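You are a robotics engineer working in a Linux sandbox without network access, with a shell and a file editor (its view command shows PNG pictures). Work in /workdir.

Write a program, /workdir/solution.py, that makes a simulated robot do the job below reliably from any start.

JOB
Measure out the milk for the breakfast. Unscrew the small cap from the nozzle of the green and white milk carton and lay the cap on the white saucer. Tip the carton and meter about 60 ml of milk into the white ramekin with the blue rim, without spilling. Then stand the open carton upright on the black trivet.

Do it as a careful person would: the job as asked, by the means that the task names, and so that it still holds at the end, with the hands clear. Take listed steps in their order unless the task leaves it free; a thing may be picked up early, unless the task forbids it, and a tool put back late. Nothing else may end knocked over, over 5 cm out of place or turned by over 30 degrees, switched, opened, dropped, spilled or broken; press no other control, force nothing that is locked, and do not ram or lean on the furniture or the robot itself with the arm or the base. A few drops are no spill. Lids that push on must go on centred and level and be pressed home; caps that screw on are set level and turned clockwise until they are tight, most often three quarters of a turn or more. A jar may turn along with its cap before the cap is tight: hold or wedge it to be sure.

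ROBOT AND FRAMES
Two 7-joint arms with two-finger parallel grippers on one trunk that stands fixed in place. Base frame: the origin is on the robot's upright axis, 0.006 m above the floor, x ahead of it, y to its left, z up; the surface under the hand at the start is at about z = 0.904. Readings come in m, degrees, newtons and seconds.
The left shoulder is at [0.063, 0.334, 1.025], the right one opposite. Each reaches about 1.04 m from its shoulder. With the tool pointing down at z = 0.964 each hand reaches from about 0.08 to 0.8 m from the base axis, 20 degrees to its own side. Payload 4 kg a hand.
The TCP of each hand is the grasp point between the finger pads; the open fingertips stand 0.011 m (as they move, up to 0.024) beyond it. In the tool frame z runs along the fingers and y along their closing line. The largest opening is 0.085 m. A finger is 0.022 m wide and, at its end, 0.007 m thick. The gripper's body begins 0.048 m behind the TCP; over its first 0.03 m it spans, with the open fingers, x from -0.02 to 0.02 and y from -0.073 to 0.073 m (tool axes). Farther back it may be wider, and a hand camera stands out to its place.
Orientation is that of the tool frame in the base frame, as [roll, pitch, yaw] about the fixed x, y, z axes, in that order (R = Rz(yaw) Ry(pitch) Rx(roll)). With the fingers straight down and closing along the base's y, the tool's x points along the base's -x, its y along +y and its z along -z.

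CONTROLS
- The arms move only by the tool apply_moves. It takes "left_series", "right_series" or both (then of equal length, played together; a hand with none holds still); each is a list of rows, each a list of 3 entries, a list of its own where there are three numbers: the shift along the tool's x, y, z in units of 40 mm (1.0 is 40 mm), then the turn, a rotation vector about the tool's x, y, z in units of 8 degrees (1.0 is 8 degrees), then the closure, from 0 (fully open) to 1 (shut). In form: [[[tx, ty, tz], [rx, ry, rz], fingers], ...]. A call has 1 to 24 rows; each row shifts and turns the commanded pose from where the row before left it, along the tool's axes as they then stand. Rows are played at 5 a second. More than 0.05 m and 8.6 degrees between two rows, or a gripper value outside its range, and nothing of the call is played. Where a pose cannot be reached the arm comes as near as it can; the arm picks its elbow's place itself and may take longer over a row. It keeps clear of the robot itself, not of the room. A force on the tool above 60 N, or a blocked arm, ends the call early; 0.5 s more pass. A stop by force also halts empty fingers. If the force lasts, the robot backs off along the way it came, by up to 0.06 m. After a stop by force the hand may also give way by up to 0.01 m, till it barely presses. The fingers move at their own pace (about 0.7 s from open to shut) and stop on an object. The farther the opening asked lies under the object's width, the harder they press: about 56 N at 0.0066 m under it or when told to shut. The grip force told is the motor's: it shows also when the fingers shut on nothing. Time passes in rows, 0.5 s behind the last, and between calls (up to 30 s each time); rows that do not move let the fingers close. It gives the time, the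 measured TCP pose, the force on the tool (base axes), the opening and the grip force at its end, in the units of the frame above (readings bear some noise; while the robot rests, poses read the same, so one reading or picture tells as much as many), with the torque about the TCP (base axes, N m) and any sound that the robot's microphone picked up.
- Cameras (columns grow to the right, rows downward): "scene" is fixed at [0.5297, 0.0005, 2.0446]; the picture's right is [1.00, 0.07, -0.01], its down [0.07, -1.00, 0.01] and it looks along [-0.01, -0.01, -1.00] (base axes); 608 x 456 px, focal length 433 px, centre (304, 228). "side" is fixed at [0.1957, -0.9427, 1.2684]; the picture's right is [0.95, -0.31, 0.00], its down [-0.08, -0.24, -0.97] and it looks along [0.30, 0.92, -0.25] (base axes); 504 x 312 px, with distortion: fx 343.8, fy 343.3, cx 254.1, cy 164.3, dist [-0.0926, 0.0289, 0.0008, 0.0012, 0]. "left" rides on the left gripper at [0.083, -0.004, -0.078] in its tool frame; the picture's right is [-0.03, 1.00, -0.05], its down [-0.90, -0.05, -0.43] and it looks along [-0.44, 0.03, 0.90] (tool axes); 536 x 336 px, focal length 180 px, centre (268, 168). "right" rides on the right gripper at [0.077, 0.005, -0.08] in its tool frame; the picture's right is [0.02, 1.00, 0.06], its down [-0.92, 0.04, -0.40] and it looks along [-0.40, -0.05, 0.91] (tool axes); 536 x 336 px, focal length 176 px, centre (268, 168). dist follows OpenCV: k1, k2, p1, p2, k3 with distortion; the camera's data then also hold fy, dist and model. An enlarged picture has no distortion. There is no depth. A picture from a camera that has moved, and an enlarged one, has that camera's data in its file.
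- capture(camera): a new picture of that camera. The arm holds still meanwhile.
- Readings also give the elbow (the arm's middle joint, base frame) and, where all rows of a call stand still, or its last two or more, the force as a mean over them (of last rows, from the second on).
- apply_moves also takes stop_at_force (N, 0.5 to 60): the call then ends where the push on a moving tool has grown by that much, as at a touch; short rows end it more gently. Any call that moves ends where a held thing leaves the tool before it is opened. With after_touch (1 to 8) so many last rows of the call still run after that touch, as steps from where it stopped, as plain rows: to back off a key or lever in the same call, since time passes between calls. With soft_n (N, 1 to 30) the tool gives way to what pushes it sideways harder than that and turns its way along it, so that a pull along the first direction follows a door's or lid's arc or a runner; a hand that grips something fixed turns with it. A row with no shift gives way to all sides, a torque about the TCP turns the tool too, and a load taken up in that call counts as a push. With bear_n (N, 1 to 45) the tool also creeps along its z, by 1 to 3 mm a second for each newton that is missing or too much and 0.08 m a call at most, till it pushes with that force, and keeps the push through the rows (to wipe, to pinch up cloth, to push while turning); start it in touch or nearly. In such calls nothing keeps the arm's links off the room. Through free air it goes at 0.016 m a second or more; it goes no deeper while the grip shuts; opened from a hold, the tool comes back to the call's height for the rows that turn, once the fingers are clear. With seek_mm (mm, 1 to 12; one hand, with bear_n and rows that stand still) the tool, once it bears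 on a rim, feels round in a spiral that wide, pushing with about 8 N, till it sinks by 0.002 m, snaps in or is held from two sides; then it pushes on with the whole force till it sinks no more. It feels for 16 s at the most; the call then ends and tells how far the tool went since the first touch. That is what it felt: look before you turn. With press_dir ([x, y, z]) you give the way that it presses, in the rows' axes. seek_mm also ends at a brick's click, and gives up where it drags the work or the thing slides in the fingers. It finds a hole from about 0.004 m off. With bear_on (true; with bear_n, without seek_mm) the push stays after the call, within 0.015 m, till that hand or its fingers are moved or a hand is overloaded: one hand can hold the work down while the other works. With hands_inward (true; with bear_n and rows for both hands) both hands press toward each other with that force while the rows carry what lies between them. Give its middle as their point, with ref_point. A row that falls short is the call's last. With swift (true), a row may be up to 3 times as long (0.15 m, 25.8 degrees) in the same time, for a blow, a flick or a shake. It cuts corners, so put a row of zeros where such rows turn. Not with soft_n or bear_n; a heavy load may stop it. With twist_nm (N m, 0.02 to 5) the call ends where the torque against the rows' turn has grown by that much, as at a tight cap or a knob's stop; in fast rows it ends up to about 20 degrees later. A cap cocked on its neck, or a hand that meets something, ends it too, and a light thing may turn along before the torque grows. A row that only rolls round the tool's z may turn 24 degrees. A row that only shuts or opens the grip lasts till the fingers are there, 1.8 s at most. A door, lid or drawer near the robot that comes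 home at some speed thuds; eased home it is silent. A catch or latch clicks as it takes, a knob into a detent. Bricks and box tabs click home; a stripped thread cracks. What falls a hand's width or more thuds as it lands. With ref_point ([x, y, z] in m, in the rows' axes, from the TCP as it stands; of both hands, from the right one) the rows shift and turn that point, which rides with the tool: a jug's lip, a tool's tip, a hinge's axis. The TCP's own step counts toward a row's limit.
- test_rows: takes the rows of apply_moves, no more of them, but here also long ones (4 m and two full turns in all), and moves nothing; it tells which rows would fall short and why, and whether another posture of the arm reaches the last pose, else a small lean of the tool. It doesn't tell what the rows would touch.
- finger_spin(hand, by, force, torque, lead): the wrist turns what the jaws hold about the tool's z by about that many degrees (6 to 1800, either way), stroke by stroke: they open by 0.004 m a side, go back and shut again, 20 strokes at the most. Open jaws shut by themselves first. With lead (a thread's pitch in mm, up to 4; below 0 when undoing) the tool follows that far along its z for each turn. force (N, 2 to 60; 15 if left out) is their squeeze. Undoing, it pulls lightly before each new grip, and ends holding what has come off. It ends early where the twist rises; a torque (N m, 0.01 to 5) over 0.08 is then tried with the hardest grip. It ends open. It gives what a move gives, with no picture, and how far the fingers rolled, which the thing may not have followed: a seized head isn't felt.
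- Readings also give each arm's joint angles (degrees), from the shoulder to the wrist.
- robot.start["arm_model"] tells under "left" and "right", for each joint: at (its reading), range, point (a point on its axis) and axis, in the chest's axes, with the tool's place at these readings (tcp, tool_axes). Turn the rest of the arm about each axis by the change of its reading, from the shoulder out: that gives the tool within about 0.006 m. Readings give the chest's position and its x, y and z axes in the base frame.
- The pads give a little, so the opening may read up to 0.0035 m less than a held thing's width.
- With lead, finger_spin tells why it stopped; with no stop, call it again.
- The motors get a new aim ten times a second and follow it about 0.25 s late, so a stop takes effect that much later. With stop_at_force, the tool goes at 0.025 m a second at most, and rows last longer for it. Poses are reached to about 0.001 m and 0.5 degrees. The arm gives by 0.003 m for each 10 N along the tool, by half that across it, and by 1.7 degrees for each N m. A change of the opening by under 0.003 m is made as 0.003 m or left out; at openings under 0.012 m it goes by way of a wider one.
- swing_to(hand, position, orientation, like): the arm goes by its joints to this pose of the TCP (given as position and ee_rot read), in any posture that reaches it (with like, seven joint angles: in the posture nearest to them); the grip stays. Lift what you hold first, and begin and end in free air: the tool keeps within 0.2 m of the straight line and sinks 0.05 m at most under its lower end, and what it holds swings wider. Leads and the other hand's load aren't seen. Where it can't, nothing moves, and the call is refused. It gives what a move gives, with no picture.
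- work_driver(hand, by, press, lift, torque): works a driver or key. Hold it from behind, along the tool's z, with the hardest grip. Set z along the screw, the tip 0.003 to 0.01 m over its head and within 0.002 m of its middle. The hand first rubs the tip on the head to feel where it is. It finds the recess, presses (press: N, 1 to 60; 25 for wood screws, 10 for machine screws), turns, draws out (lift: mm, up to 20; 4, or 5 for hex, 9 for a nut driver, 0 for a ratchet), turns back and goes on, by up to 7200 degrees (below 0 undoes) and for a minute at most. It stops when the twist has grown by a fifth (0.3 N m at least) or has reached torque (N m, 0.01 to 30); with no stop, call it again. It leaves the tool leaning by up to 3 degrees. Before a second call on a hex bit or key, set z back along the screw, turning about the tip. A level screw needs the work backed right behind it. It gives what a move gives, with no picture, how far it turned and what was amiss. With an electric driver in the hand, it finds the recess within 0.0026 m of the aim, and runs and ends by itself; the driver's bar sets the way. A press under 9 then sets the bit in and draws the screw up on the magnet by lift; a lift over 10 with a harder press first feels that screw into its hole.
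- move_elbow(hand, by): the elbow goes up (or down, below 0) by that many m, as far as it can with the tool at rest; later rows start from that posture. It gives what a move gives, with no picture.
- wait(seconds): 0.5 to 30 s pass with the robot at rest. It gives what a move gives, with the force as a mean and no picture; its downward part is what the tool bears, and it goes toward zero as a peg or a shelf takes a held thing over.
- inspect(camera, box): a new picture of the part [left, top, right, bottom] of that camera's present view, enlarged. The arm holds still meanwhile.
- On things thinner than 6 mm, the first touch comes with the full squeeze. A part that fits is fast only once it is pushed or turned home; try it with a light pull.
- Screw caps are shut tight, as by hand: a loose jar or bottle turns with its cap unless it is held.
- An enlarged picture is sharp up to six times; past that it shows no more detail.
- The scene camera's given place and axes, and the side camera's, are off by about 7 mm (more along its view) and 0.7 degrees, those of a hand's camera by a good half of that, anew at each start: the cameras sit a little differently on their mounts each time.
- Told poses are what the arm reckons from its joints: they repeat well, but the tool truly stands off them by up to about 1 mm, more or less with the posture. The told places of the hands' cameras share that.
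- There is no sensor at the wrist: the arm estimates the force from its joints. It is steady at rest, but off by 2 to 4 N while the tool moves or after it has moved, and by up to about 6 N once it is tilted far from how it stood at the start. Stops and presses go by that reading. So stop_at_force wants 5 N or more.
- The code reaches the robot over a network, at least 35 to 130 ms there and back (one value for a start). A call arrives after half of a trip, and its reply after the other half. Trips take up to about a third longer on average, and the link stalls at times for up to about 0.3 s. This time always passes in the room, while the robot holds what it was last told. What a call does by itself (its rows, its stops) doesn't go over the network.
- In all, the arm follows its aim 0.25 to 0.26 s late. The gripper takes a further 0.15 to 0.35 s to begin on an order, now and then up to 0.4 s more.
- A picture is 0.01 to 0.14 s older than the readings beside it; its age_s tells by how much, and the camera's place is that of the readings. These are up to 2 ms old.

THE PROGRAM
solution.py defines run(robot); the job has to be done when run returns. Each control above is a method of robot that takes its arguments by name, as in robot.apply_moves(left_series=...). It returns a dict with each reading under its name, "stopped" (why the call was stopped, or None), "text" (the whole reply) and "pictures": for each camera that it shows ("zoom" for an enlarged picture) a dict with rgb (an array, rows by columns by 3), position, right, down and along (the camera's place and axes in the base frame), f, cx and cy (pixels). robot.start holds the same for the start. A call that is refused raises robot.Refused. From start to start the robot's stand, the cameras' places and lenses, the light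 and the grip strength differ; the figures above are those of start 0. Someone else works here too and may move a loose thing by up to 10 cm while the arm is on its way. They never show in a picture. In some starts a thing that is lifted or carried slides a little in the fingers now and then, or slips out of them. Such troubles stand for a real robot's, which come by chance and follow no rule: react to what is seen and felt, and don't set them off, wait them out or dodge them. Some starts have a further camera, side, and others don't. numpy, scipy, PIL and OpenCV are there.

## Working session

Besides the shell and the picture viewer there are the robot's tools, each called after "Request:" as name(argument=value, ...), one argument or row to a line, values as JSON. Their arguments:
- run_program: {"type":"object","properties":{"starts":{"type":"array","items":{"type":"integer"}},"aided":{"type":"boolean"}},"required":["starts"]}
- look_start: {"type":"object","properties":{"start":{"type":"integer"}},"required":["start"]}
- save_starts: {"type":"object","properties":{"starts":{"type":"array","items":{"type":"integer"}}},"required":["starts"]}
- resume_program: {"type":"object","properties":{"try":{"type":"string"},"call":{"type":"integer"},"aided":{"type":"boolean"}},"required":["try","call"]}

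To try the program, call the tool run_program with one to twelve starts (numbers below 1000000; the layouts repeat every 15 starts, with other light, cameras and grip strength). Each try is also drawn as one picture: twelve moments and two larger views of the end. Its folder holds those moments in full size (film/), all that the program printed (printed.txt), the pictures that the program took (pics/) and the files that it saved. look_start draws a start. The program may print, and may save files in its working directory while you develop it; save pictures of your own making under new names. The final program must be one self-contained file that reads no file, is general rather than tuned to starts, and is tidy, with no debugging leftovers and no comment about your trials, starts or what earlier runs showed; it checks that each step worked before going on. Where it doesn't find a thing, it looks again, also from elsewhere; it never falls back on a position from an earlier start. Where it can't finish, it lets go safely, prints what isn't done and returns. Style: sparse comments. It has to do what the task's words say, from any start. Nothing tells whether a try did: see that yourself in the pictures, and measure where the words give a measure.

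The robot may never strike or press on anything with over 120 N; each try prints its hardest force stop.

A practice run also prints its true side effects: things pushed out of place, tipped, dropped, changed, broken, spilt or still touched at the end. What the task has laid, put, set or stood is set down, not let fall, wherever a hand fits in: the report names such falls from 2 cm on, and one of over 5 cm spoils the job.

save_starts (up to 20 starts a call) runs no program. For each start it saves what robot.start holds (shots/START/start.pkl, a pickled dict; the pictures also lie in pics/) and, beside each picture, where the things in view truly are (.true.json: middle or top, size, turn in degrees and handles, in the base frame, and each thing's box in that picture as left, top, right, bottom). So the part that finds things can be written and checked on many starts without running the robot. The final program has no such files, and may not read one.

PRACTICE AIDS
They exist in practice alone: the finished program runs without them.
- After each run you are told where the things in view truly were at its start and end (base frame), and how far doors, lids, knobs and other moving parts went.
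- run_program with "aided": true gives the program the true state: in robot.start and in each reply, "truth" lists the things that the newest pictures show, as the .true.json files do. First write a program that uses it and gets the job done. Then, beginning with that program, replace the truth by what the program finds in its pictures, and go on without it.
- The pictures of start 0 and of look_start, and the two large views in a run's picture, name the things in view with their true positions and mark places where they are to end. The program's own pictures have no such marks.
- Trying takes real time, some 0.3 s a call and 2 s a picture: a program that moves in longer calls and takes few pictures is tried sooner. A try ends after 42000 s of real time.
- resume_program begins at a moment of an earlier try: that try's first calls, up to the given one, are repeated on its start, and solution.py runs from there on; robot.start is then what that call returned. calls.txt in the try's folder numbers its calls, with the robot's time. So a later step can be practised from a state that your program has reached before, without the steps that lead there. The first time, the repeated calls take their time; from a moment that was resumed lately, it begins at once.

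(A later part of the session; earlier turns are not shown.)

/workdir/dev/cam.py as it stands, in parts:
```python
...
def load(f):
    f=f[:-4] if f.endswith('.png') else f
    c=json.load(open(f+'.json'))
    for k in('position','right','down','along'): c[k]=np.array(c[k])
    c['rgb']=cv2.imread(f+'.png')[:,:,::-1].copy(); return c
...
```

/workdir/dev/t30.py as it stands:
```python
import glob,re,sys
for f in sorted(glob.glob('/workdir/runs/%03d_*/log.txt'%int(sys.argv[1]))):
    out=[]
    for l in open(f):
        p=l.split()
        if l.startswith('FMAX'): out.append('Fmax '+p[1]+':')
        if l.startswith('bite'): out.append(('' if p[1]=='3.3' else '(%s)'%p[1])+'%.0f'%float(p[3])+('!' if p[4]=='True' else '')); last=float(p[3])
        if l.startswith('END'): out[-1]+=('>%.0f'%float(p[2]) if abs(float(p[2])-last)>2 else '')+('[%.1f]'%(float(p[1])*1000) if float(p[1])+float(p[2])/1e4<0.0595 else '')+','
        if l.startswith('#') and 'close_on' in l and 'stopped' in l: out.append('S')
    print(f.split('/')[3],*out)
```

Request:
run_program(
  starts=[21,36,6,35,20,17,4,30,38,34],
  aided=true,
)

```text
start 21: the program ran to its end; ended at 169 s after 111 calls; force stops 0; side effects: milk broken; milk is still touched; picture: runs/021_start21/film.png
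truly, at the start (base frame, m): shelf stable milk carton middle [0.536, -0.166, 1.002], turned 5.0 degrees; blue-rimmed ramekin middle [0.586, 0.25, 0.94], turned 42.0 degrees; trivet middle [0.716, -0.057, 0.917], turned 23.0 degrees; lid middle [0.536, -0.166, 1.094], turned 5.0 degrees; sifter lid middle [0.33, 0.226, 0.958], turned -18.0 degrees; breakfast bowl middle [0.36, -0.006, 0.942], turned 5.0 degrees; spoon middle [0.388, -0.136, 0.917], turned 23.0 degrees; cinnamon shaker middle [0.33, 0.226, 0.932], turned -18.0 degrees; quarter-cup measure middle [0.477, 0.077, 0.92], turned 149.0 degrees; half-cup measure middle [0.462, 0.199, 0.925], turned -139.0 degrees; small plastic cup middle [0.542, 0.149, 0.927], turned -37.0 degrees; eggshell middle [0.37, 0.308, 0.922], turned -38.0 degrees; saucer middle [0.481, -0.327, 0.918], turned 10.0 degrees; glass measuring jug middle [0.284, 0.401, 0.956], turned -16.0 degrees; eggshell middle [0.503, 0.354, 0.93], turned 3.0 degrees; dish soap pump middle [0.658, -0.414, 1.067], slid to -0.0 (shut 0.0, open 0.013)
truly, at the end (base frame, m): shelf stable milk carton middle [0.538, -0.168, 1.002], turned 5.0 degrees; blue-rimmed ramekin middle [0.586, 0.25, 0.94], turned 42.0 degrees; trivet middle [0.716, -0.057, 0.917], turned 23.0 degrees; lid middle [0.538, -0.168, 1.094], turned 5.0 degrees; spoon middle [0.388, -0.136, 0.917], turned 23.0 degrees; saucer middle [0.481, -0.327, 0.918], turned 10.0 degrees; breakfast bowl middle [0.36, -0.006, 0.942], turned 5.0 degrees; quarter-cup measure middle [0.477, 0.077, 0.92], turned 149.0 degrees; dish soap pump middle [0.658, -0.414, 1.067], slid to -0.0 (shut 0.0, open 0.013); dish soap middle [0.651, -0.421, 0.977], turned -135.0 degrees; small plastic cup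 middle [0.542, 0.149, 0.927], turned -37.0 degrees; cane syrup bottle middle [0.887, -0.242, 0.988], turned -179.0 degrees; cane syrup bottle flip lid middle [0.887, -0.242, 1.071], turned to -0.0 degrees (shut 0.0, open 150.0); half-cup measure middle [0.462, 0.199, 0.925], turned -139.0 degrees; sifter lid middle [0.33, 0.226, 0.958], turned -18.0 degrees; cinnamon shaker middle [0.33, 0.226, 0.932], turned -18.0 degrees
truly, parts that move: dish soap pump slides from 0 (shut) to 13 (open) mm: -0 at the start, -0 to -0 on the way, -0 at the end; cane syrup bottle flip lid turns from 0 (shut) to 150 (open) degrees: -0 at the start, -0 to -0 on the way, -0 at the end
real 201 s, 29 pictures

start 36: the program ran to its end; ended at 154 s after 120 calls; force stops 0; side effects: milk broken; milk is still touched; picture: runs/021_start36/film.png
truly, at the start (base frame, m): shelf stable milk carton middle [0.535, -0.166, 1.002], turned 5.0 degrees; blue-rimmed ramekin middle [0.586, 0.25, 0.94], turned 42.0 degrees; trivet middle [0.716, -0.057, 0.917], turned 23.0 degrees; lid middle [0.535, -0.166, 1.094], turned 5.0 degrees; sifter lid middle [0.33, 0.226, 0.958], turned -18.0 degrees; cinnamon shaker middle [0.33, 0.226, 0.932], turned -18.0 degrees; breakfast bowl middle [0.36, -0.007, 0.942], turned 5.0 degrees; half-cup measure middle [0.462, 0.199, 0.925], turned -139.0 degrees; quarter-cup measure middle [0.477, 0.076, 0.92], turned 149.0 degrees; small plastic cup middle [0.542, 0.149, 0.927], turned -37.0 degrees; eggshell middle [0.37, 0.308, 0.922], turned -38.0 degrees; spoon middle [0.388, -0.136, 0.917], turned 23.0 degrees; glass measuring jug middle [0.284, 0.401, 0.956], turned -16.0 degrees; saucer middle [0.481, -0.327, 0.918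], turned 10.0 degrees; eggshell middle [0.503, 0.353, 0.93], turned 3.0 degrees; dish soap pump middle [0.658, -0.414, 1.067], slid to -0.0 (shut 0.0, open 0.013)
truly, at the end (base frame, m): shelf stable milk carton middle [0.538, -0.166, 1.003], turned 6.0 degrees; blue-rimmed ramekin middle [0.586, 0.25, 0.94], turned 42.0 degrees; trivet middle [0.716, -0.057, 0.917], turned 23.0 degrees; lid middle [0.538, -0.165, 1.095], turned 6.0 degrees; spoon middle [0.388, -0.136, 0.917], turned 23.0 degrees; saucer middle [0.481, -0.327, 0.918], turned 10.0 degrees; breakfast bowl middle [0.36, -0.007, 0.942], turned 5.0 degrees; quarter-cup measure middle [0.477, 0.076, 0.92], turned 149.0 degrees; dish soap pump middle [0.658, -0.414, 1.067], slid to -0.0 (shut 0.0, open 0.013); dish soap middle [0.651, -0.421, 0.977], turned -135.0 degrees; small plastic cup middle [0.542, 0.149, 0.927], turned -37.0 degrees; cane syrup bottle flip lid middle [0.887, -0.242, 1.071], turned to -0.0 degrees (shut 0.0, open 150.0); cane syrup bottle middle [0.887, -0.243, 0.988], turned -179.0 degrees; half-cup measure middle [0.462, 0.199, 0.925], turned -139.0 degrees; sifter lid middle [0.33, 0.226, 0.958], turned -18.0 degrees; cinnamon shaker middle [0.33, 0.226, 0.932], turned -18.0 degrees
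truly, parts that move: dish soap pump slides from 0 (shut) to 13 (open) mm: -0 at the start, -0 to -0 on the way, -0 at the end; cane syrup bottle flip lid turns from 0 (shut) to 150 (open) degrees: -0 at the start, -0 to -0 on the way, -0 at the end
real 194 s, 28 pictures

start 6: the program ran to its end; ended at 431 s after 351 calls; force stops 0; side effects: the hand isn't clear of milk; picture: runs/021_start6/film.png
truly, at the start (base frame, m): shelf stable milk carton middle [0.536, -0.166, 1.002], turned 5.0 degrees; blue-rimmed ramekin middle [0.586, 0.25, 0.94], turned 42.0 degrees; trivet middle [0.716, -0.057, 0.917], turned 23.0 degrees; sifter lid middle [0.33, 0.226, 0.958], turned -18.0 degrees; breakfast bowl middle [0.36, -0.006, 0.942], turned 5.0 degrees; cinnamon shaker middle [0.33, 0.226, 0.932], turned -18.0 degrees; quarter-cup measure middle [0.477, 0.077, 0.92], turned 149.0 degrees; half-cup measure middle [0.462, 0.199, 0.925], turned -139.0 degrees; lid middle [0.536, -0.166, 1.094], turned 5.0 degrees; small plastic cup middle [0.542, 0.149, 0.927], turned -37.0 degrees; eggshell middle [0.37, 0.308, 0.922], turned -38.0 degrees; spoon middle [0.388, -0.136, 0.917], turned 23.0 degrees; glass measuring jug middle [0.284, 0.401, 0.956], turned -16.0 degrees; eggshell middle [0.503, 0.354, 0.93], turned 3.0 degrees; kitchen scale middle [0.449, -0.842, 0.917], turned -65.0 degrees; dish soap pump middle [0.658, -0.414, 1.067], slid to -0.0 (shut 0.0, open 0.013)
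truly, at the end (base frame, m): shelf stable milk carton middle [0.555, -0.161, 1.002], turned 6.0 degrees; blue-rimmed ramekin middle [0.586, 0.25, 0.94], turned 42.0 degrees; trivet middle [0.716, -0.057, 0.917], turned 23.0 degrees; lid middle [0.555, -0.161, 1.094], turned 6.0 degrees; spoon middle [0.388, -0.136, 0.917], turned 23.0 degrees; saucer middle [0.481, -0.327, 0.918], turned 10.0 degrees; quarter-cup measure middle [0.477, 0.077, 0.92], turned 149.0 degrees; breakfast bowl middle [0.36, -0.006, 0.942], turned 5.0 degrees; dish soap pump middle [0.658, -0.414, 1.067], slid to -0.0 (shut 0.0, open 0.013); dish soap middle [0.651, -0.421, 0.977], turned -135.0 degrees; small plastic cup middle [0.542, 0.149, 0.927], turned -37.0 degrees; cane syrup bottle flip lid middle [0.887, -0.242, 1.071], turned to -0.0 degrees (shut 0.0, open 150.0); cane syrup bottle middle [0.887, -0.242, 0.988], turned -179.0 degrees; half-cup measure middle [0.462, 0.199, 0.925], turned -139.0 degrees; sifter lid middle [0.33, 0.226, 0.958], turned -18.0 degrees
truly, parts that move: dish soap pump slides from 0 (shut) to 13 (open) mm: -0 at the start, -0 to -0 on the way, -0 at the end; cane syrup bottle flip lid turns from 0 (shut) to 150 (open) degrees: -0 at the start, -0 to -0 on the way, -0 at the end
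real 522 s, 34 pictures

start 35: the program ran to its end; ended at 449 s after 339 calls; force stops 0; side effects: the hand isn't clear of milk; picture: runs/021_start35/film.png
truly, at the start (base frame, m): shelf stable milk carton middle [0.569, -0.214, 1.002], turned -1.0 degrees; blue-rimmed ramekin middle [0.667, 0.188, 0.94], turned 29.0 degrees; trivet middle [0.753, -0.11, 0.917], turned -12.0 degrees; lid middle [0.569, -0.214, 1.094], turned -1.0 degrees; breakfast bowl middle [0.412, -0.036, 0.942], turned -1.0 degrees; sifter lid middle [0.373, 0.218, 0.958], turned 35.0 degrees; spoon middle [0.41, -0.205, 0.917], turned 44.0 degrees; cinnamon shaker middle [0.373, 0.218, 0.932], turned 35.0 degrees; quarter-cup measure middle [0.537, 0.034, 0.92], turned 143.0 degrees; half-cup measure middle [0.536, 0.157, 0.925], turned -145.0 degrees; eggshell middle [0.468, 0.258, 0.921], turned 18.0 degrees; small plastic cup middle [0.607, 0.078, 0.927], turned -13.0 degrees; saucer middle [0.493, -0.407, 0.918], turned -3.0 degrees; glass measuring jug middle [0.379, 0.362, 0.956], turned 44.0 degrees; eggshell middle [0.545, 0.309, 0.931], turned -3.0 degrees
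truly, at the end (base frame, m): shelf stable milk carton middle [0.562, -0.208, 1.002], turned 17.0 degrees; blue-rimmed ramekin middle [0.667, 0.188, 0.94], turned 29.0 degrees; trivet middle [0.753, -0.11, 0.917], turned -12.0 degrees; lid middle [0.562, -0.208, 1.094], turned 17.0 degrees; spoon middle [0.41, -0.205, 0.917], turned 44.0 degrees; saucer middle [0.493, -0.407, 0.918], turned -3.0 degrees; breakfast bowl middle [0.412, -0.036, 0.942], turned -1.0 degrees; quarter-cup measure middle [0.537, 0.034, 0.92], turned 143.0 degrees; cane syrup bottle flip lid middle [0.583, -0.594, 1.072], turned to -0.0 degrees (shut 0.0, open 150.0); small plastic cup middle [0.607, 0.078, 0.927], turned -13.0 degrees; cane syrup bottle middle [0.582, -0.594, 0.988], turned 130.0 degrees; bag of trail mix middle [0.872, -0.338, 1.003], turned 84.0 degrees; half-cup measure middle [0.536, 0.157, 0.925], turned -145.0 degrees; apple middle [0.704, -0.592, 0.94], turned -22.0 degrees
truly, parts that move: cane syrup bottle flip lid turns from 0 (shut) to 150 (open) degrees: -0 at the start, -0 to -0 on the way, -0 at the end; dish soap pump slides from 0 (shut) to 13 (open) mm: -0 at the start, -0 to -0 on the way, -0 at the end
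real 513 s, 39 pictures

start 20: the program ran to its end; ended at 409 s after 344 calls; force stops 0; side effects: the hand isn't clear of milk; picture: runs/021_start20/film.png
truly, at the start (base frame, m): shelf stable milk carton middle [0.569, -0.214, 1.002], turned -1.0 degrees; blue-rimmed ramekin middle [0.667, 0.188, 0.94], turned 29.0 degrees; trivet middle [0.753, -0.11, 0.917], turned -12.0 degrees; lid middle [0.569, -0.214, 1.094], turned -1.0 degrees; breakfast bowl middle [0.412, -0.036, 0.942], turned -1.0 degrees; sifter lid middle [0.373, 0.218, 0.958], turned 35.0 degrees; cinnamon shaker middle [0.373, 0.218, 0.932], turned 35.0 degrees; quarter-cup measure middle [0.537, 0.034, 0.92], turned 143.0 degrees; spoon middle [0.41, -0.205, 0.917], turned 44.0 degrees; half-cup measure middle [0.536, 0.157, 0.925], turned -145.0 degrees; eggshell middle [0.468, 0.258, 0.921], turned 18.0 degrees; small plastic cup middle [0.607, 0.078, 0.927], turned -13.0 degrees; glass measuring jug middle [0.379, 0.362, 0.956], turned 44.0 degrees; eggshell middle [0.545, 0.309, 0.931], turned -3.0 degrees; saucer middle [0.493, -0.407, 0.918], turned -3.0 degrees
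truly, at the end (base frame, m): shelf stable milk carton middle [0.586, -0.203, 1.002], turned 2.0 degrees; blue-rimmed ramekin middle [0.667, 0.188, 0.94], turned 29.0 degrees; trivet middle [0.753, -0.11, 0.917], turned -12.0 degrees; lid middle [0.586, -0.203, 1.095], turned 2.0 degrees; spoon middle [0.41, -0.205, 0.917], turned 44.0 degrees; saucer middle [0.493, -0.407, 0.918], turned -3.0 degrees; quarter-cup measure middle [0.537, 0.034, 0.92], turned 143.0 degrees; breakfast bowl middle [0.412, -0.036, 0.942], turned -1.0 degrees; cane syrup bottle flip lid middle [0.583, -0.594, 1.072], turned to -0.0 degrees (shut 0.0, open 150.0); small plastic cup middle [0.607, 0.078, 0.927], turned -13.0 degrees; cane syrup bottle middle [0.582, -0.594, 0.988], turned 130.0 degrees; bag of trail mix middle [0.872, -0.338, 1.003], turned 84.0 degrees; half-cup measure middle [0.536, 0.157, 0.925], turned -145.0 degrees; apple middle [0.704, -0.592, 0.94], turned -22.0 degrees
truly, parts that move: dish soap pump slides from 0 (shut) to 13 (open) mm: -0 at the start, -0 to -0 on the way, -0 at the end; cane syrup bottle flip lid turns from 0 (shut) to 150 (open) degrees: -0 at the start, -0 to -0 on the way, -0 at the end
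real 492 s, 45 pictures

start 17: the program ran to its end; ended at 408 s after 338 calls; force stops 0; side effects: the hand isn't clear of milk; picture: runs/021_start17/film.png
truly, at the start (base frame, m): shelf stable milk carton middle [0.528, -0.227, 1.004], turned -5.0 degrees; blue-rimmed ramekin middle [0.658, 0.186, 0.941], turned 10.0 degrees; trivet middle [0.469, -0.401, 0.919], turned 5.0 degrees; lid middle [0.528, -0.227, 1.096], turned -5.0 degrees; sifter lid middle [0.342, 0.127, 0.96], turned 29.0 degrees; quarter-cup measure middle [0.51, 0.022, 0.922], turned 140.0 degrees; breakfast bowl middle [0.381, -0.041, 0.944], turned -5.0 degrees; small plastic cup middle [0.566, 0.067, 0.928], turned -17.0 degrees; spoon middle [0.385, -0.174, 0.918], turned 23.0 degrees; half-cup measure middle [0.515, 0.145, 0.926], turned -148.0 degrees; cinnamon shaker middle [0.342, 0.127, 0.933], turned 29.0 degrees; eggshell middle [0.498, 0.236, 0.923], turned -35.0 degrees; eggshell middle [0.533, 0.296, 0.931], turned -6.0 degrees; glass measuring jug middle [0.355, 0.363, 0.957], turned 61.0 degrees; saucer middle [0.736, -0.158, 0.92], turned 0.0 degrees
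truly, at the end (base frame, m): shelf stable milk carton middle [0.536, -0.225, 1.004], turned -4.0 degrees; blue-rimmed ramekin middle [0.658, 0.186, 0.941], turned 10.0 degrees; trivet middle [0.469, -0.401, 0.919], turned 5.0 degrees; lid middle [0.536, -0.225, 1.096], turned -4.0 degrees; spoon middle [0.385, -0.174, 0.918], turned 23.0 degrees; breakfast bowl middle [0.381, -0.041, 0.944], turned -5.0 degrees; quarter-cup measure middle [0.51, 0.022, 0.922], turned 140.0 degrees; saucer middle [0.736, -0.158, 0.92], turned 0.0 degrees; small plastic cup middle [0.566, 0.067, 0.928], turned -17.0 degrees; half-cup measure middle [0.515, 0.145, 0.926], turned -148.0 degrees; sifter lid middle [0.342, 0.127, 0.96], turned 29.0 degrees; apple middle [0.624, -0.649, 0.941], turned 42.0 degrees; cinnamon shaker middle [0.342, 0.127, 0.933], turned 29.0 degrees
real 471 s, 39 pictures

start 4: the program ran to its end; ended at 553 s after 407 calls; force stops 0; side effects: the hand isn't clear of milk; picture: runs/021_start4/film.png
truly, at the start (base frame, m): shelf stable milk carton middle [0.557, -0.172, 1.007], turned 5.0 degrees; blue-rimmed ramekin middle [0.624, 0.228, 0.944], turned 39.0 degrees; trivet middle [0.492, -0.363, 0.921], turned 13.0 degrees; lid middle [0.557, -0.172, 1.099], turned 5.0 degrees; quarter-cup measure middle [0.496, 0.071, 0.924], turned 149.0 degrees; breakfast bowl middle [0.38, -0.014, 0.946], turned 5.0 degrees; sifter lid middle [0.348, 0.207, 0.963], turned 37.0 degrees; spoon middle [0.416, -0.159, 0.921], turned 45.0 degrees; small plastic cup middle [0.587, 0.139, 0.931], turned -37.0 degrees; half-cup measure middle [0.48, 0.193, 0.929], turned -138.0 degrees; cinnamon shaker middle [0.348, 0.207, 0.936],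 turned 37.0 degrees; eggshell middle [0.489, 0.31, 0.926], turned 12.0 degrees; glass measuring jug middle [0.348, 0.333, 0.96], turned 9.0 degrees; saucer middle [0.732, -0.042, 0.923], turned 3.0 degrees; eggshell middle [0.471, 0.345, 0.935], turned 5.0 degrees
truly, at the end (base frame, m): shelf stable milk carton middle [0.572, -0.16, 1.007], turned 8.0 degrees; blue-rimmed ramekin middle [0.624, 0.228, 0.944], turned 39.0 degrees; trivet middle [0.492, -0.363, 0.921], turned 13.0 degrees; lid middle [0.572, -0.16, 1.099], turned 8.0 degrees; spoon middle [0.416, -0.159, 0.921], turned 45.0 degrees; saucer middle [0.732, -0.042, 0.923], turned 3.0 degrees; quarter-cup measure middle [0.496, 0.071, 0.924], turned 149.0 degrees; breakfast bowl middle [0.38, -0.014, 0.946], turned 5.0 degrees; small plastic cup middle [0.587, 0.139, 0.931], turned -37.0 degrees; cane syrup bottle middle [0.905, -0.228, 1.001], turned -154.0 degrees; cane syrup bottle flip lid middle [0.905, -0.228, 1.095], turned to -0.0 degrees (shut 0.0, open 150.0); half-cup measure middle [0.48, 0.193, 0.929], turned -138.0 degrees; sifter lid middle [0.348, 0.207, 0.963], turned 37.0 degrees; cinnamon shaker middle [0.348, 0.207, 0.936], turned 37.0 degrees
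truly, parts that move: cane syrup bottle flip lid turns from 0 (shut) to 150 (open) degrees: -0 at the start, -0 to -0 on the way, -0 at the end
real 674 s, 34 pictures

start 30: the program ran to its end; ended at 537 s after 412 calls; force stops 0; side effects: the hand isn't clear of milk; picture: runs/021_start30/film.png
truly, at the start (base frame, m): shelf stable milk carton middle [0.583, -0.146, 0.998], turned 4.0 degrees; blue-rimmed ramekin middle [0.658, 0.253, 0.935], turned 33.0 degrees; trivet middle [0.517, -0.341, 0.912], turned -15.0 degrees; sifter lid middle [0.394, 0.217, 0.953], turned 18.0 degrees; lid middle [0.583, -0.146, 1.09], turned 4.0 degrees; breakfast bowl middle [0.41, 0.016, 0.937], turned 4.0 degrees; cinnamon shaker middle [0.394, 0.217, 0.927], turned 18.0 degrees; quarter-cup measure middle [0.527, 0.098, 0.915], turned 148.0 degrees; half-cup measure middle [0.514, 0.221, 0.92], turned -139.0 degrees; spoon middle [0.432, -0.107, 0.912], turned 25.0 degrees; eggshell middle [0.468, 0.294, 0.917], turned 7.0 degrees; small plastic cup middle [0.607, 0.154, 0.922], turned 43.0 degrees; glass measuring jug middle [0.349, 0.41, 0.951], turned 18.0 degrees; eggshell middle [0.526, 0.368, 0.926], turned -31.0 degrees
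truly, at the end (base frame, m): shelf stable milk carton middle [0.588, -0.143, 0.998], turned 3.0 degrees; blue-rimmed ramekin middle [0.658, 0.253, 0.935], turned 33.0 degrees; trivet middle [0.517, -0.341, 0.912], turned -15.0 degrees; lid middle [0.588, -0.143, 1.09], turned 3.0 degrees; spoon middle [0.432, -0.107, 0.912], turned 25.0 degrees; breakfast bowl middle [0.41, 0.016, 0.937], turned 4.0 degrees; quarter-cup measure middle [0.527, 0.098, 0.915], turned 148.0 degrees; saucer middle [0.789, -0.017, 0.914], turned 14.0 degrees; small plastic cup middle [0.607, 0.154, 0.922], turned 43.0 degrees; bag of trail mix middle [0.775, -0.417, 0.999], turned 33.0 degrees; half-cup measure middle [0.514, 0.221, 0.92], turned -139.0 degrees; sifter lid middle [0.394, 0.217, 0.953], turned 18.0 degrees; cinnamon shaker middle [0.394, 0.217, 0.927], turned 18.0 degrees
real 672 s, 41 pictures

start 38: the program ran to its end; ended at 513 s after 412 calls; force stops 0; side effects: the hand isn't clear of milk; picture: runs/021_start38/film.png
truly, at the start (base frame, m): shelf stable milk carton middle [0.551, -0.199, 1.005], turned 1.0 degrees; blue-rimmed ramekin middle [0.649, 0.179, 0.942], turned 10.0 degrees; trivet middle [0.492, -0.362, 0.92], turned -17.0 degrees; sifter lid middle [0.375, 0.128, 0.961], turned -17.0 degrees; lid middle [0.551, -0.199, 1.097], turned 1.0 degrees; cinnamon shaker middle [0.375, 0.128, 0.934], turned -17.0 degrees; breakfast bowl middle [0.387, -0.028, 0.945], turned 1.0 degrees; quarter-cup measure middle [0.509, 0.047, 0.923], turned 145.0 degrees; half-cup measure middle [0.502, 0.171, 0.927], turned -142.0 degrees; small plastic cup middle [0.568, 0.088, 0.929], turned -17.0 degrees; spoon middle [0.426,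 -0.139, 0.919], turned 22.0 degrees; eggshell middle [0.446, 0.271, 0.924], turned 24.0 degrees; eggshell middle [0.49, 0.331, 0.932], turned -29.0 degrees; glass measuring jug middle [0.389, 0.393, 0.958], turned -36.0 degrees; canister lid middle [0.562, 0.423, 1.046], turned -41.0 degrees
truly, at the end (base frame, m): shelf stable milk carton middle [0.567, -0.211, 1.005], turned -5.0 degrees; blue-rimmed ramekin middle [0.649, 0.179, 0.942], turned 10.0 degrees; trivet middle [0.492, -0.362, 0.92], turned -17.0 degrees; lid middle [0.567, -0.211, 1.097], turned -5.0 degrees; spoon middle [0.426, -0.139, 0.919], turned 22.0 degrees; saucer middle [0.735, -0.102, 0.921], turned 17.0 degrees; breakfast bowl middle [0.387, -0.028, 0.945], turned 1.0 degrees; quarter-cup measure middle [0.509, 0.047, 0.923], turned 145.0 degrees; bag of trail mix middle [0.808, -0.371, 1.006], turned 19.0 degrees; small plastic cup middle [0.568, 0.088, 0.929], turned -17.0 degrees; sifter lid middle [0.375, 0.128, 0.961], turned -17.0 degrees; cinnamon shaker middle [0.375, 0.128, 0.934], turned -17.0 degrees; cane syrup bottle middle [0.908, -0.049, 0.997], turned -57.0 degrees; cane syrup bottle flip lid middle [0.908, -0.049, 1.087], turned to -0.0 degrees (shut 0.0, open 150.0); half-cup measure middle [0.502, 0.171, 0.927], turned -142.0 degrees; apple middle [0.752, -0.578, 0.943], turned -12.0 degrees
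truly, parts that move: cane syrup bottle flip lid turns from 0 (shut) to 150 (open) degrees: -0 at the start, -0 to -0 on the way, -0 at the end
real 653 s, 39 pictures

start 34: the program ran to its end; ended at 546 s after 417 calls; force stops 0; side effects: the hand isn't clear of milk; picture: runs/021_start34/film.png
truly, at the start (base frame, m): shelf stable milk carton middle [0.557, -0.172, 1.007], turned 5.0 degrees; blue-rimmed ramekin middle [0.624, 0.229, 0.944], turned 39.0 degrees; trivet middle [0.493, -0.362, 0.921], turned 13.0 degrees; lid middle [0.557, -0.172, 1.099], turned 5.0 degrees; sifter lid middle [0.348, 0.207, 0.963], turned 37.0 degrees; breakfast bowl middle [0.38, -0.013, 0.946], turned 5.0 degrees; cinnamon shaker middle [0.348, 0.207, 0.936], turned 37.0 degrees; quarter-cup measure middle [0.496, 0.071, 0.924], turned 150.0 degrees; spoon middle [0.416, -0.159, 0.921], turned 45.0 degrees; half-cup measure middle [0.48, 0.193, 0.929], turned -138.0 degrees; glass measuring jug middle [0.348, 0.333, 0.96], turned 9.0 degrees; small plastic cup middle [0.587, 0.139, 0.931], turned -37.0 degrees; eggshell middle [0.489, 0.31, 0.926], turned 12.0 degrees; eggshell middle [0.471, 0.345, 0.935], turned 5.0 degrees
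truly, at the end (base frame, m): shelf stable milk carton middle [0.562, -0.168, 1.007], turned 7.0 degrees; blue-rimmed ramekin middle [0.624, 0.229, 0.944], turned 39.0 degrees; trivet middle [0.493, -0.362, 0.921], turned 13.0 degrees; lid middle [0.562, -0.168, 1.099], turned 7.0 degrees; spoon middle [0.416, -0.159, 0.921], turned 45.0 degrees; breakfast bowl middle [0.38, -0.013, 0.946], turned 5.0 degrees; saucer middle [0.732, -0.042, 0.923], turned 3.0 degrees; quarter-cup measure middle [0.496, 0.071, 0.924], turned 150.0 degrees; pantry cupboard drawer middle [0.532, -0.084, 0.78], slid to 0.0 (shut 0.0, open 0.445); small plastic cup middle [0.587, 0.139, 0.931], turned -37.0 degrees; cane syrup bottle middle [0.905, -0.227, 1.001], turned -154.0 degrees; cane syrup bottle flip lid middle [0.905, -0.227, 1.095], turned to -0.0 degrees (shut 0.0, open 150.0); half-cup measure middle [0.48, 0.193, 0.929], turned -138.0 degrees; sifter lid middle [0.348, 0.207, 0.963], turned 37.0 degrees; cinnamon shaker middle [0.348, 0.207, 0.936], turned 37.0 degrees
truly, parts that move: pantry cupboard drawer slides from 0 (shut) to 445 (open) mm: 0 at the start, 0 to 0 on the way, 0 at the end; cane syrup bottle flip lid turns from 0 (shut) to 150 (open) degrees: -0 at the start, -0 to -0 on the way, -0 at the end
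real 684 s, 34 pictures
```

```bash
cd /workdir && python3 dev/t30.py 21; grep -v "^confirm\|^calib" runs/021_start21/log.txt | sed -n '50,100p' | cut -c1-120 | awk '{print}' | sed 's/\[[^]]*\] F/F/' | head -60
```

```text
021_start17 Fmax 59.5: 22, 20, 19, 20, 24, 20, 15, 20, 18, 16, 21, 18, 20, 23, 17, 14, 18, 16, 22, 20, 14, 17, 17, 15, 21, 20, 16, 17, 18, 19, 23, 20, 19, 20, 21, 23,
021_start20 Fmax 43.8: 24, 20, 22, 18, 23, 19, 23, 19, 23, 18, 17, 16, 21, 25, 23, 19, 20, 18, 21, 19, 20, 19, 18, 21, 19, 21, 23, 20, 22, 18, 23, 19, 21, 19, 18, 20,
021_start21 Fmax 74.8: S 11! (5.0)26, 10 (5.4)25[57.0], 10 (5.3)24[57.0], 12 (4.5)20[57.3], 42>0[57.3], 0 (6.3)0 (9.3)14>1, 0 (6.3)0 (9.3)0[51.1],
021_start30 Fmax 16.1: 8 (6.3)15, 9 (6.0)14, 9 (6.2)14, 9 (6.0)16, 9 (6.3)15, 9 (6.3)15, 9 (6.3)16, 8 (6.3)15, 9 (6.0)15, 9 (6.2)16, 9 (6.0)17, 9 (5.9)16, 9 (5.8)15, 9 (6.1)14, 9 (6.3)15, 9 (6.0)14, 8 (6.3)15, 9 (6.0)16, 9 (5.8)15, 9 (6.2)15, 9 (5.8)14, 8 (6.3)16, 9 (6.0)16, 9 (6.0)15, 9 (5.9)16, 8 (6.3)15, 9 (6.1)15, 9 (5.9)15, 9 (6.3)15, 9 (6.1)15, 8 (6.3)15, 9 (6.1)14, 9 (6.1)15, 8 (6.3)15, 8 (6.3)15, 9 (6.2)16,
021_start34 Fmax 23.1: 10 (5.4)15, 12 (4.7)13 (6.0)18, 10 (5.5)16, 11 (5.0)14, 12 (4.7)15, 10 (5.3)16, 10 (5.5)17, 8 (6.3)17, 8 (6.3)18, 10 (5.3)15, 11 (5.0)14, 11 (5.1)14, 11 (4.8)13 (6.1)17, 10 (5.6)17, 9 (5.9)17, 12 (4.5)13 (5.8)17, 10 (5.4)15, 10 (5.2)14, 11 (5.0)15, 11 (5.1)13 (6.6)18, 10 (5.7)16, 10 (5.6)17, 11 (4.8)14, 11 (5.1)13, 10 (5.6)16, 8 (6.3)17, 11 (4.9)13 (6.4)17, 10 (5.3)17, 8 (6.3)17, 11 (5.0)13 (6.2)17, 8 (6.3)17, 11 (5.1)16, 10 (5.7)17, 9 (6.2)18, 8 (6.3)18, 10 (5.7)17,
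021_start35 Fmax 64.9: 24, 24, 31>24, 19, 24, 21, 26, 25, 28, 29, 29, 28, 22, 22, 23, 28>25, 24, 23, 24, 26, 18, 24, 21, 22, 23, 22, 22, 22, 19, 19, 25, 22, 27, 24, 23, 19,
021_start36 Fmax 65.8: S 6! (6.3)19[55.6], 5 (6.3)23[55.6], 1 (6.3)17[55.9], 4 (6.3)18[55.6], 1 (6.3)17[55.6], 4 (6.3)21[55.6], 2 (6.3)37>0[54.0], 0 (6.3)0 (9.3)1[51.2],
021_start38 Fmax 28.0: 9 (5.9)18, 9 (6.0)17, 9 (5.9)18, 8 (6.3)18, 9 (6.1)18, 8 (6.3)20, 10 (5.7)18, 9 (6.0)18, 12 (4.7)14, 9 (6.0)18, 9 (5.8)17, 12 (4.6)13 (5.7)17, 12 (4.5)14, 11 (5.0)16, 12 (4.7)14, 8 (6.3)20, 9 (5.9)18, 12 (4.7)14, 8 (6.3)18, 9 (6.1)18, 12 (4.6)15, 10 (5.2)16, 12 (4.6)15, 10 (5.6)17, 11 (4.9)15, 11 (4.8)14, 9 (6.0)20, 12 (4.6)14, 10 (5.6)19, 8 (6.3)18, 9 (6.2)18, 9 (6.0)18, 9 (6.3)18, 8 (6.3)19, 9 (6.0)18, 12 (4.6)15,
021_start4 Fmax 13.3: 10 (5.7)15, 10 (5.2)15, 11 (4.9)13 (6.2)15, 10 (5.5)15, 10 (5.7)15, 11 (4.9)14, 9 (6.0)15, 10 (5.4)16, 10 (5.3)15, 10 (5.2)15, 11 (5.0)15, 11 (5.0)15, 11 (5.1)16, 10 (5.4)14, 10 (5.4)16, 10 (5.5)15, 10 (5.5)15, 11 (4.9)15, 9 (5.8)16, 10 (5.6)15, 10 (5.4)15, 10 (5.2)15, 11 (5.0)13, 10 (5.2)15, 10 (5.6)16, 10 (5.7)15, 10 (5.2)15, 10 (5.7)16, 10 (5.2)15, 10 (5.3)15, 10 (5.5)16, 10 (5.6)16, 11 (4.9)15, 10 (5.4)15, 10 (5.3)14, 10 (5.3)15,
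021_start6 Fmax 44.8: 18, 14, 12 (4.6)25, 13 (4.2)22, 18, 13 (4.2)22, 14, 12 (4.4)20, 18, 17, 17, 18, 14, 14, 17, 13 (4.3)20, 14, 14, 16, 13 (4.2)23, 18, 18, 16, 19, 13, 16, 14, 13 (4.3)20, 18, 17, 17, 18, 13 (4.3)21, 14, 12 (4.5)20, 14,
bite 5.3 0.057 23.9 False
#68 run l t114.4 (2s) F [-1.5, 1.4, 3.3] w 0.057 24.6 [ 63  57 -20  85 -70 -96  42]
END 0.057 24.6
#69 run l t115.8 (2s) F [-1.1, 0.9, 3.3] w 0.0696 0.1 [ 63  57 -20  85 -70 -96  42]
#70 run l t116.8 (1s) F [-0.9, 0.8, 3.1] w 0.0696 0.0 [ 63  58 -20  84 -71 -96  43]
#71 close_on_carton l t118.0 (1s) F [-1.0, 0.8, 3.1] w 0.0696 0.1 [ 63  58 -20  84 -71 -96  43
#72 close_on_carton l t119.1 (1s) F [-0.9, 1.0, 3.1] w 0.0662 0.1 [ 63  58 -20  84 -71 -96  43
#73 close_on_carton l t120.3 (1s) F [-0.8, 1.0, 3.1] w 0.0636 0.0 [ 63  58 -20  84 -71 -96  43
#74 close_on_carton l t121.5 (2s) F [-1.1, 1.1, 3.0] w 0.0603 0.5 [ 63  58 -20  84 -71 -96  43
#75 close_on_carton l t122.7 (2s) F [-1.7, 1.3, 3.4] w 0.0581 12.0 [ 63  58 -20  84 -71 -96  4
bite 3.3 0.0581 12.0 False
#76 close_on_carton l t123.9 (2s) F [-1.3, 1.0, 3.1] w 0.0607 0.1 [ 63  58 -20  84 -71 -96  43
#77 close_on_carton l t125.8 (3s) F [-1.5, 1.3, 3.6] w 0.0573 20.3 [ 63  58 -20  84 -71 -96  4
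bite 4.5 0.0573 20.3 False
#78 run l t126.8 (2s) F [-1.4, 1.6, 3.6] w 0.0573 20.4 [ 63  58 -20  84 -71 -96  43]
END 0.0573 20.4
#79 run l t128.4 (2s) F [-1.1, 1.0, 3.3] w 0.0699 0.0 [ 63  58 -20  84 -71 -96  43]
#80 run l t129.4 (1s) F [-1.2, 0.6, 3.0] w 0.0699 0.1 [ 63  57 -20  84 -71 -96  43]
#81 close_on_carton l t130.6 (1s) F [-1.3, 0.6, 3.0] w 0.0699 0.1 [ 63  57 -20  84 -71 -96  43
#82 close_on_carton l t131.7 (1s) F [-1.3, 0.7, 2.9] w 0.067 0.1 [ 63  57 -20  84 -71 -96  43]
#83 close_on_carton l t132.9 (1s) F [-1.6, 0.6, 2.8] w 0.064 0.0 [ 63  57 -20  84 -71 -96  43]
#84 close_on_carton l t134.1 (1s) F [-1.8, 1.1, 3.0] w 0.0599 0.3 [ 63  57 -20  84 -71 -96  43
#85 close_on_carton l t135.3 (2s) F [-2.0, 0.8, 2.3] w 0.0514 42.1 [ 63  57 -20  84 -71 -96  4
bite 3.3 0.0514 42.1 False
#86 run l t136.4 (1s) F [-1.5, 0.6, 2.0] w 0.0573 0.1 [ 63  57 -20  84 -71 -96  43]
END 0.0573 0.1
#87 run l t137.9 (2s) F [-1.5, 0.6, 1.8] w 0.0703 0.1 [ 63  57 -20  84 -71 -96  43]
#88 run l t138.9 (1s) F [-1.6, 1.5, 2.9] w 0.0703 0.0 [ 62  57 -20  85 -70 -95  42]
#89 close_on_carton l t140.1 (1s) F [-1.5, 1.3, 2.8] w 0.0703 0.0 [ 62  57 -20  85 -70 -95  42
#90 close_on_carton l t141.8 (2s) F [-1.6, 1.5, 3.1] w 0.0662 0.0 [ 62  57 -20  85 -70 -95  42
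#91 close_on_carton l t143.0 (1s) F [-1.5, 1.4, 3.0] w 0.0633 0.1 [ 62  57 -20  85 -70 -95  42
#92 close_on_carton l t144.2 (1s) F [-1.4, 1.5, 3.1] w 0.0599 0.0 [ 62  57 -20  85 -70 -95  42
#93 close_on_carton l t145.3 (1s) F [-1.5, 1.5, 3.0] w 0.0573 0.1 [ 62  57 -20  85 -70 -95  42
bite 3.3 0.0573 0.1 False
#94 close_on_carton l t146.5 (1s) F [-1.4, 1.3, 3.0] w 0.0599 0.0 [ 62  57 -20  85 -70 -95  42
#95 close_on_carton l t147.9 (2s) F [-1.6, 1.9, 2.9] w 0.054 0.1 [ 62  57 -20  85 -70 -95  42]
bite 6.3 0.054 0.1 False
#96 close_on_carton l t149.5 (2s) F [-1.5, 1.6, 2.9] w 0.0599 0.1 [ 62  57 -20  85 -70 -95  42
#97 close_on_carton l t151.8 (4s) F [-1.1, 2.1, 4.2] w 0.0511 13.7 [ 62  57 -20  85 -70 -95  4
bite 9.3 0.0511 13.7 False
#98 run l t152.9 (2s) F [-1.2, 0.9, 3.3] w 0.0603 1.4 [ 63  58 -20  85 -70 -95  42]
END 0.0603 1.4
#99 run l t154.7 (2s) F [-2.1, 1.0, 3.2] w 0.0699 0.0 [ 63  58 -20  85 -70 -95  42]
#101 run l t155.7 (1s) F [-1.6, 0.1, 3.1] w 0.0699 0.3 [ 63  58 -20  84 -71 -96  43]
#102 close_on_carton l t156.9 (1s) F [-1.4, 0.0, 3.3] w 0.0699 0.4 [ 63  58 -20  84 -71 -96  4
#103 close_on_carton l t158.1 (1s) F [-1.5, 0.1, 3.0] w 0.0673 0.0 [ 63  58 -20  84 -71 -96  4
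#104 close_on_carton l t159.3 (2s) F [-1.5, -0.3, 2.9] w 0.0633 0.2 [ 63  58 -20  84 -71 -96  
#105 close_on_carton l t160.4 (1s) F [-1.5, 0.0, 3.0] w 0.0599 0.0 [ 63  58 -20  84 -71 -96  4
#106 close_on_carton l t161.6 (1s) F [-1.5, 0.0, 2.9] w 0.0573 0.0 [ 63  58 -20  84 -71 -96  4
bite 3.3 0.0573 0.0 False
#107 close_on_carton l t162.8 (1s) F [-1.3, -0.1, 3.0] w 0.0599 0.1 [ 63  58 -20  84 -71 -96  
```

```bash
cd /workdir && for r in 016_start6 017_start36 018_start21 021_start21 021_start36 021_start6; do echo $r; grep "close_on_carton" runs/$r/log.txt | head -12 | sed 's/\[[^]]*\] F/F/; s/\[[ 0-9-]*\]//' | cut -c1-330; done
```

```text
016_start6
017_start36
#36 close_on_carton l t46.8 (2s) F [-3.1, 3.8, -2.0] w 0.0691 0.1 
#37 close_on_carton l t48.0 (1s) F [-3.1, 3.9, -2.1] w 0.0653 0.1 
#38 close_on_carton l t49.1 (1s) F [-3.3, 3.9, -1.9] w 0.0624 0.0 
#39 close_on_carton l t50.3 (2s) F [-3.4, 4.7, -2.1] w 0.0595 3.2 
#40 close_on_carton l t53.0 (5s) F [-1.7, 4.6, -1.9] w 0.0571 11.7 
#41 close_on_carton l t54.9 (3s) F [-2.6, 4.0, -1.5] w 0.0548 19.3 
018_start21
#37 close_on_carton l t67.8 (1s) F [-1.4, 0.5, 2.7] w 0.0692 0.0 
#38 close_on_carton l t69.0 (1s) F [-1.2, 0.6, 2.6] w 0.0651 0.0 
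#39 close_on_carton l t70.2 (1s) F [-1.2, 0.4, 2.7] w 0.0625 0.0 
#40 close_on_carton l t71.3 (1s) F [-1.8, 1.1, 3.0] w 0.0599 3.7 
#41 close_on_carton l t73.4 (3s) F [-0.6, 0.2, 5.3] w 0.0551 43.8 
#64 close_on_carton l t95.7 (2s) F [-2.1, -0.2, 3.4] w 0.0692 0.0 
#65 close_on_carton l t96.9 (1s) F [-2.1, -0.2, 3.2] w 0.0651 0.1 
#66 close_on_carton l t98.1 (1s) F [-2.0, -0.2, 3.2] w 0.0625 0.1 
#67 close_on_carton l t99.3 (1s) F [-2.1, -0.2, 3.3] w 0.0596 0.1 
#68 close_on_carton l t100.5 (2s) F [-1.9, 0.3, 3.5] w 0.0562 0.4 
#69 close_on_carton l t101.6 (2s) F [-2.3, 0.8, 3.5] w 0.0536 9.1 
#70 close_on_carton l t103.2 (2s) F [-1.8, -0.3, 3.1] w 0.0692 0.1 
021_start21
#41 close_on_carton l t80.5 (1s) F [-1.4, 0.2, 3.7] w 0.0703 0.0 
#42 close_on_carton l t81.6 (1s) F [-1.3, 0.2, 3.8] w 0.0662 0.1 
#43 close_on_carton l t82.8 (1s) F [-1.4, 0.1, 3.7] w 0.0633 0.1 
#44 close_on_carton l t84.0 (2s) F [-1.4, 1.7, 3.9] w 0.0603 0.4 
#45 close_on_carton l t85.9 (3s) F [-2.3, 1.2, 3.5] w 0.0585 10.8  stopped in row 3 (left hand): the held thing left the tool; the commanded pose is now the measured one
#46 close_on_carton l t87.1 (2s) F [-1.6, 0.6, 3.2] w 0.0603 0.0 
#47 close_on_carton l t88.7 (2s) F [-2.3, 1.2, 2.8] w 0.057 26.2 
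#51 close_on_carton l t93.5 (1s) F [-1.2, -0.3, 2.9] w 0.0696 0.1 
#52 close_on_carton l t94.7 (1s) F [-1.2, 0.0, 3.0] w 0.067 0.0 
#53 close_on_carton l t95.9 (2s) F [-1.3, 0.1, 2.8] w 0.0636 0.1 
#54 close_on_carton l t97.0 (2s) F [-1.4, -0.4, 2.8] w 0.0596 0.5 
#55 close_on_carton l t98.2 (2s) F [-1.8, -0.8, 3.0] w 0.0581 10.1 
021_start36
#40 close_on_carton l t53.6 (1s) F [-1.2, 3.2, -1.6] w 0.0701 0.1 
#41 close_on_carton l t54.8 (1s) F [-1.3, 3.1, -1.8] w 0.0668 0.0 
#42 close_on_carton l t56.0 (1s) F [-1.2, 3.3, -1.8] w 0.0628 0.2 
#43 close_on_carton l t57.1 (2s) F [-1.3, 2.6, -0.8] w 0.0604 2.1 
#44 close_on_carton l t59.3 (4s) F [-1.5, 3.4, -1.5] w 0.058 6.0  stopped in row 3 (left hand): the held thing left the tool; the commanded pose is now the measured one
#45 close_on_carton l t61.0 (2s) F [-1.1, 4.0, -1.5] w 0.06 0.1 
#46 close_on_carton l t63.1 (3s) F [-2.3, 3.9, -1.8] w 0.0556 18.6 
#50 close_on_carton l t67.8 (1s) F [-0.7, 3.0, -1.3] w 0.0696 0.1 
#51 close_on_carton l t69.0 (1s) F [-0.8, 3.0, -1.4] w 0.0665 0.0 
#52 close_on_carton l t70.2 (1s) F [-0.7, 3.1, -1.3] w 0.0636 0.1 
#53 close_on_carton l t71.4 (1s) F [-0.7, 2.9, -1.2] w 0.0604 0.1 
#54 close_on_carton l t72.5 (2s) F [-0.8, 3.7, -1.3] w 0.0571 4.9 
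021_start6
#41 close_on_carton l t47.4 (1s) F [-2.4, 1.6, 2.2] w 0.0705 0.0 
#42 close_on_carton l t48.6 (1s) F [-2.4, 1.9, 2.1] w 0.0663 0.0 
#43 close_on_carton l t49.8 (1s) F [-2.4, 1.8, 1.7] w 0.0632 0.1 
#44 close_on_carton l t50.9 (1s) F [-2.2, 1.6, 1.8] w 0.0603 0.4 
#45 close_on_carton l t52.5 (3s) F [-2.5, 2.4, 2.4] w 0.0585 17.8 
#49 close_on_carton l t57.2 (1s) F [-1.2, 1.8, 1.0] w 0.0705 0.0 
#50 close_on_carton l t58.4 (1s) F [-1.4, 2.0, 1.1] w 0.0663 0.0 
#51 close_on_carton l t59.6 (1s) F [-1.4, 1.8, 1.2] w 0.0632 0.0 
#52 close_on_carton l t60.8 (1s) F [-1.4, 1.8, 1.4] w 0.0603 0.3 
#53 close_on_carton l t62.0 (2s) F [-1.5, 1.6, 1.6] w 0.0588 13.7 
#57 close_on_carton l t66.8 (1s) F [-0.6, 2.7, 1.9] w 0.0697 0.1 
#58 close_on_carton l t68.0 (1s) F [-1.5, 2.5, 1.6] w 0.0668 0.0 
```

```bash
cd /workdir && python3 - <<'E'
import numpy as np
np.set_printoptions(suppress=True,precision=1,linewidth=200)
for s in (21,36):
    R=np.load(f'runs/020_start{s}/res.npy'); print(s,'mode cmd | w F stop dur | w F stop')
    for r in R[:14]: print(int(r[4]),'%.1f | %.1f %.0f %d %.1f | %.1f %.0f %d'%((r[5]-r[6])*1000,r[7]*1000,r[8],r[9],r[10],r[11]*1000,r[12],r[13]))
    R=np.load(f'runs/019_start{s}/res.npy'); print(R.shape); print(R[:12]*np.where(abs(R).max(0)<0.1,1000,1))
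E
```

```text
21 mode cmd | w F stop dur | w F stop
0 58.9 | 58.5 15 0 1.2 | 58.5 15 0
1 59.0 | 59.9 4 0 1.3 | 59.9 4 0
2 57.5 | 58.8 18 0 3.8 | 58.8 18 0
3 57.3 | 58.8 14 0 2.2 | 58.8 14 0
0 57.1 | 58.5 20 0 1.2 | 58.5 20 0
1 56.7 | 58.5 7 0 1.8 | 58.1 12 0
2 57.3 | 58.8 7 0 3.8 | 58.8 8 0
3 56.4 | 57.7 19 0 2.3 | 57.7 19 0
0 56.7 | 58.1 13 0 1.2 | 58.1 13 0
1 55.7 | 55.1 43 0 1.9 | 55.5 0 1
2 55.0 | 55.1 0 0 3.8 | 55.5 0 0
3 55.0 | 55.5 0 0 2.6 | 55.5 0 0
0 52.9 | 52.9 0 1 2.0 | 53.3 0 0
1 54.0 | 54.0 0 0 1.2 | 54.0 0 0
(84, 21)
[[20.9 -0.9 56.7  0.4 60.  66.2  0.1  0.   0.  63.3  0.   0.   0.  60.3  0.6  0.   0.  60.3  0.6  0.   0. ]
 [15.5 -0.3 58.9  0.6 60.  66.2  0.   0.   0.  63.3  0.   0.   0.  60.3  0.1  0.   0.  60.3  0.8  0.   0. ]
 [18.3 -1.  59.8 -0.1 60.  66.2  0.1  0.   0.  63.6  0.1  0.   0.  60.3  1.1  0.   0.  60.7  0.4  0.   0. ]
 [16.5  1.3 58.1 -0.6 60.  66.2  0.   0.   0.  63.6  0.   0.   0.  60.7  0.6  0.   0.  60.7  0.9  0.   0. ]
 [18.3  0.3 56.4  0.2 59.8 67.   0.1  0.   0.  63.6  0.1  0.   0.  59.9  2.6  0.   0.  59.9  2.   0.   0. ]
 [16.6  1.1 62.2 -0.1 59.8 65.9  0.   0.   0.  62.9  0.6  0.   0.  60.3  2.1  0.   0.  60.3  2.2  0.   0. ]
 [19.8  1.5 61.5 -0.1 59.8 66.2  0.6  0.   0.  63.3  0.5  0.   0.  60.3  2.   0.   0.  60.3  1.7  0.   0. ]
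 [18.8 -1.  56.1  0.2 59.8 66.2  0.1  0.   0.  63.6  0.1  0.   0.  60.3  0.7  0.   0.  60.3  0.4  0.   0. ]
 [15.5  1.2 58.4  0.4 59.5 66.2  0.1  0.   0.  62.5  0.   0.   0.  59.9  4.3  0.   0.  59.9  4.3  0.   0. ]
 [19.2  1.1 61.  -0.1 59.5 65.9  0.1  0.   0.  62.9  0.1  0.   0.  60.3  2.6  0.   0.  60.3  2.   0.   0. ]
 [20.9 -0.2 60.2 -0.4 59.5 65.9  0.   0.   0.  63.3  0.   0.   0.  60.3  0.7  0.   0.  60.3  0.8  0.   0. ]
 [20.5 -0.3 57.6 -0.9 59.5 66.2  0.   0.   0.  63.3  0.   0.   0.  59.9  4.1  0.   0.  59.9  3.7  0.   0. ]]
36 mode cmd | w F stop dur | w F stop
0 58.9 | 58.3 13 0 1.3 | 58.3 13 0
1 56.6 | 58.0 26 0 1.5 | 58.3 15 0
2 57.1 | 58.0 0 0 4.4 | 58.0 0 0
3 57.0 | 58.0 0 0 2.2 | 58.0 0 0
0 56.0 | 55.9 1 0 1.1 | 55.9 2 0
1 54.2 | 55.2 7 0 1.3 | 55.2 8 0
2 52.8 | 54.0 19 0 4.3 | 54.0 19 0
3 54.7 | 55.2 4 0 2.7 | 55.2 4 0
0 54.8 | 55.6 2 0 1.2 | 55.6 2 0
1 53.3 | 50.4 48 0 1.3 | 53.6 0 1
2 51.5 | 52.4 0 0 3.8 | 52.4 0 0
3 51.0 | 50.8 3 0 2.7 | 50.8 2 0
0 47.4 | 49.2 18 0 2.3 | 49.2 18 0
1 48.2 | 48.8 28 0 1.3 | 57.6 1 1
(84, 21)
[[15.7 -1.  56.6  0.5 60.  66.5  0.1  0.   0.  63.1  0.   0.   0.  60.4  0.6  0.   0.  60.4  0.6  0.   0. ]
 [19.8 -0.7 58.5 -0.6 60.  66.5  0.1  0.   0.  63.6  0.1  0.   0.  60.4  0.2  0.   0.  60.4  0.2  0.   0. ]
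 [17.3  0.1 59.3  0.7 60.  66.5  0.   0.   0.  63.6  0.   0.   0.  60.4  0.4  0.   0.  60.4  0.6  0.   0. ]
 [18.   0.4 58.7 -0.3 60.  66.5  0.   0.   0.  63.6  0.2  0.   0.  60.4  0.1  0.   0.  60.4  0.   0.   0. ]
 [19.6  0.5 60.1  1.  59.8 66.5  0.1  0.   0.  63.6  0.1  0.   0.  60.   2.2  0.   0.  60.   2.1  0.   0. ]
 [17.  -0.1 60.6  0.4 59.8 66.   0.1  0.   0.  62.8  0.   0.   0.  60.   2.   0.   0.  60.   1.4  0.   0. ]
 [16.  -1.  58.1 -0.7 59.8 66.   0.   0.   0.  63.1  0.7  0.   0.  60.4  2.1  0.   0.  60.4  2.2  0.   0. ]
 [20.2  0.2 59.7  0.2 59.8 66.5  0.1  0.   0.  63.1  0.1  0.   0.  60.4  0.3  0.   0.  60.4  0.2  0.   0. ]
 [18.8 -1.4 55.5 -1.  59.5 66.5  0.1  0.   0.  63.1  0.3  0.   0.  60.   3.3  0.   0.  60.   3.8  0.   0. ]
 [17.9 -0.4 59.9 -0.1 59.5 66.   0.1  0.   0.  62.8  0.   0.   0.  60.   1.4  0.   0.  60.   1.7  0.   0. ]
 [18.4  1.1 61.9 -0.3 59.5 66.   0.1  0.   0.  63.1  0.   0.   0.  60.4  1.7  0.   0.  60.4  1.6  0.   0. ]
 [20.9  1.4 56.4 -0.2 59.5 66.5  0.   0.   0.  63.1  0.1  0.   0.  60.   4.2  0.   0.  60.   3.9  0.   0. ]]
```

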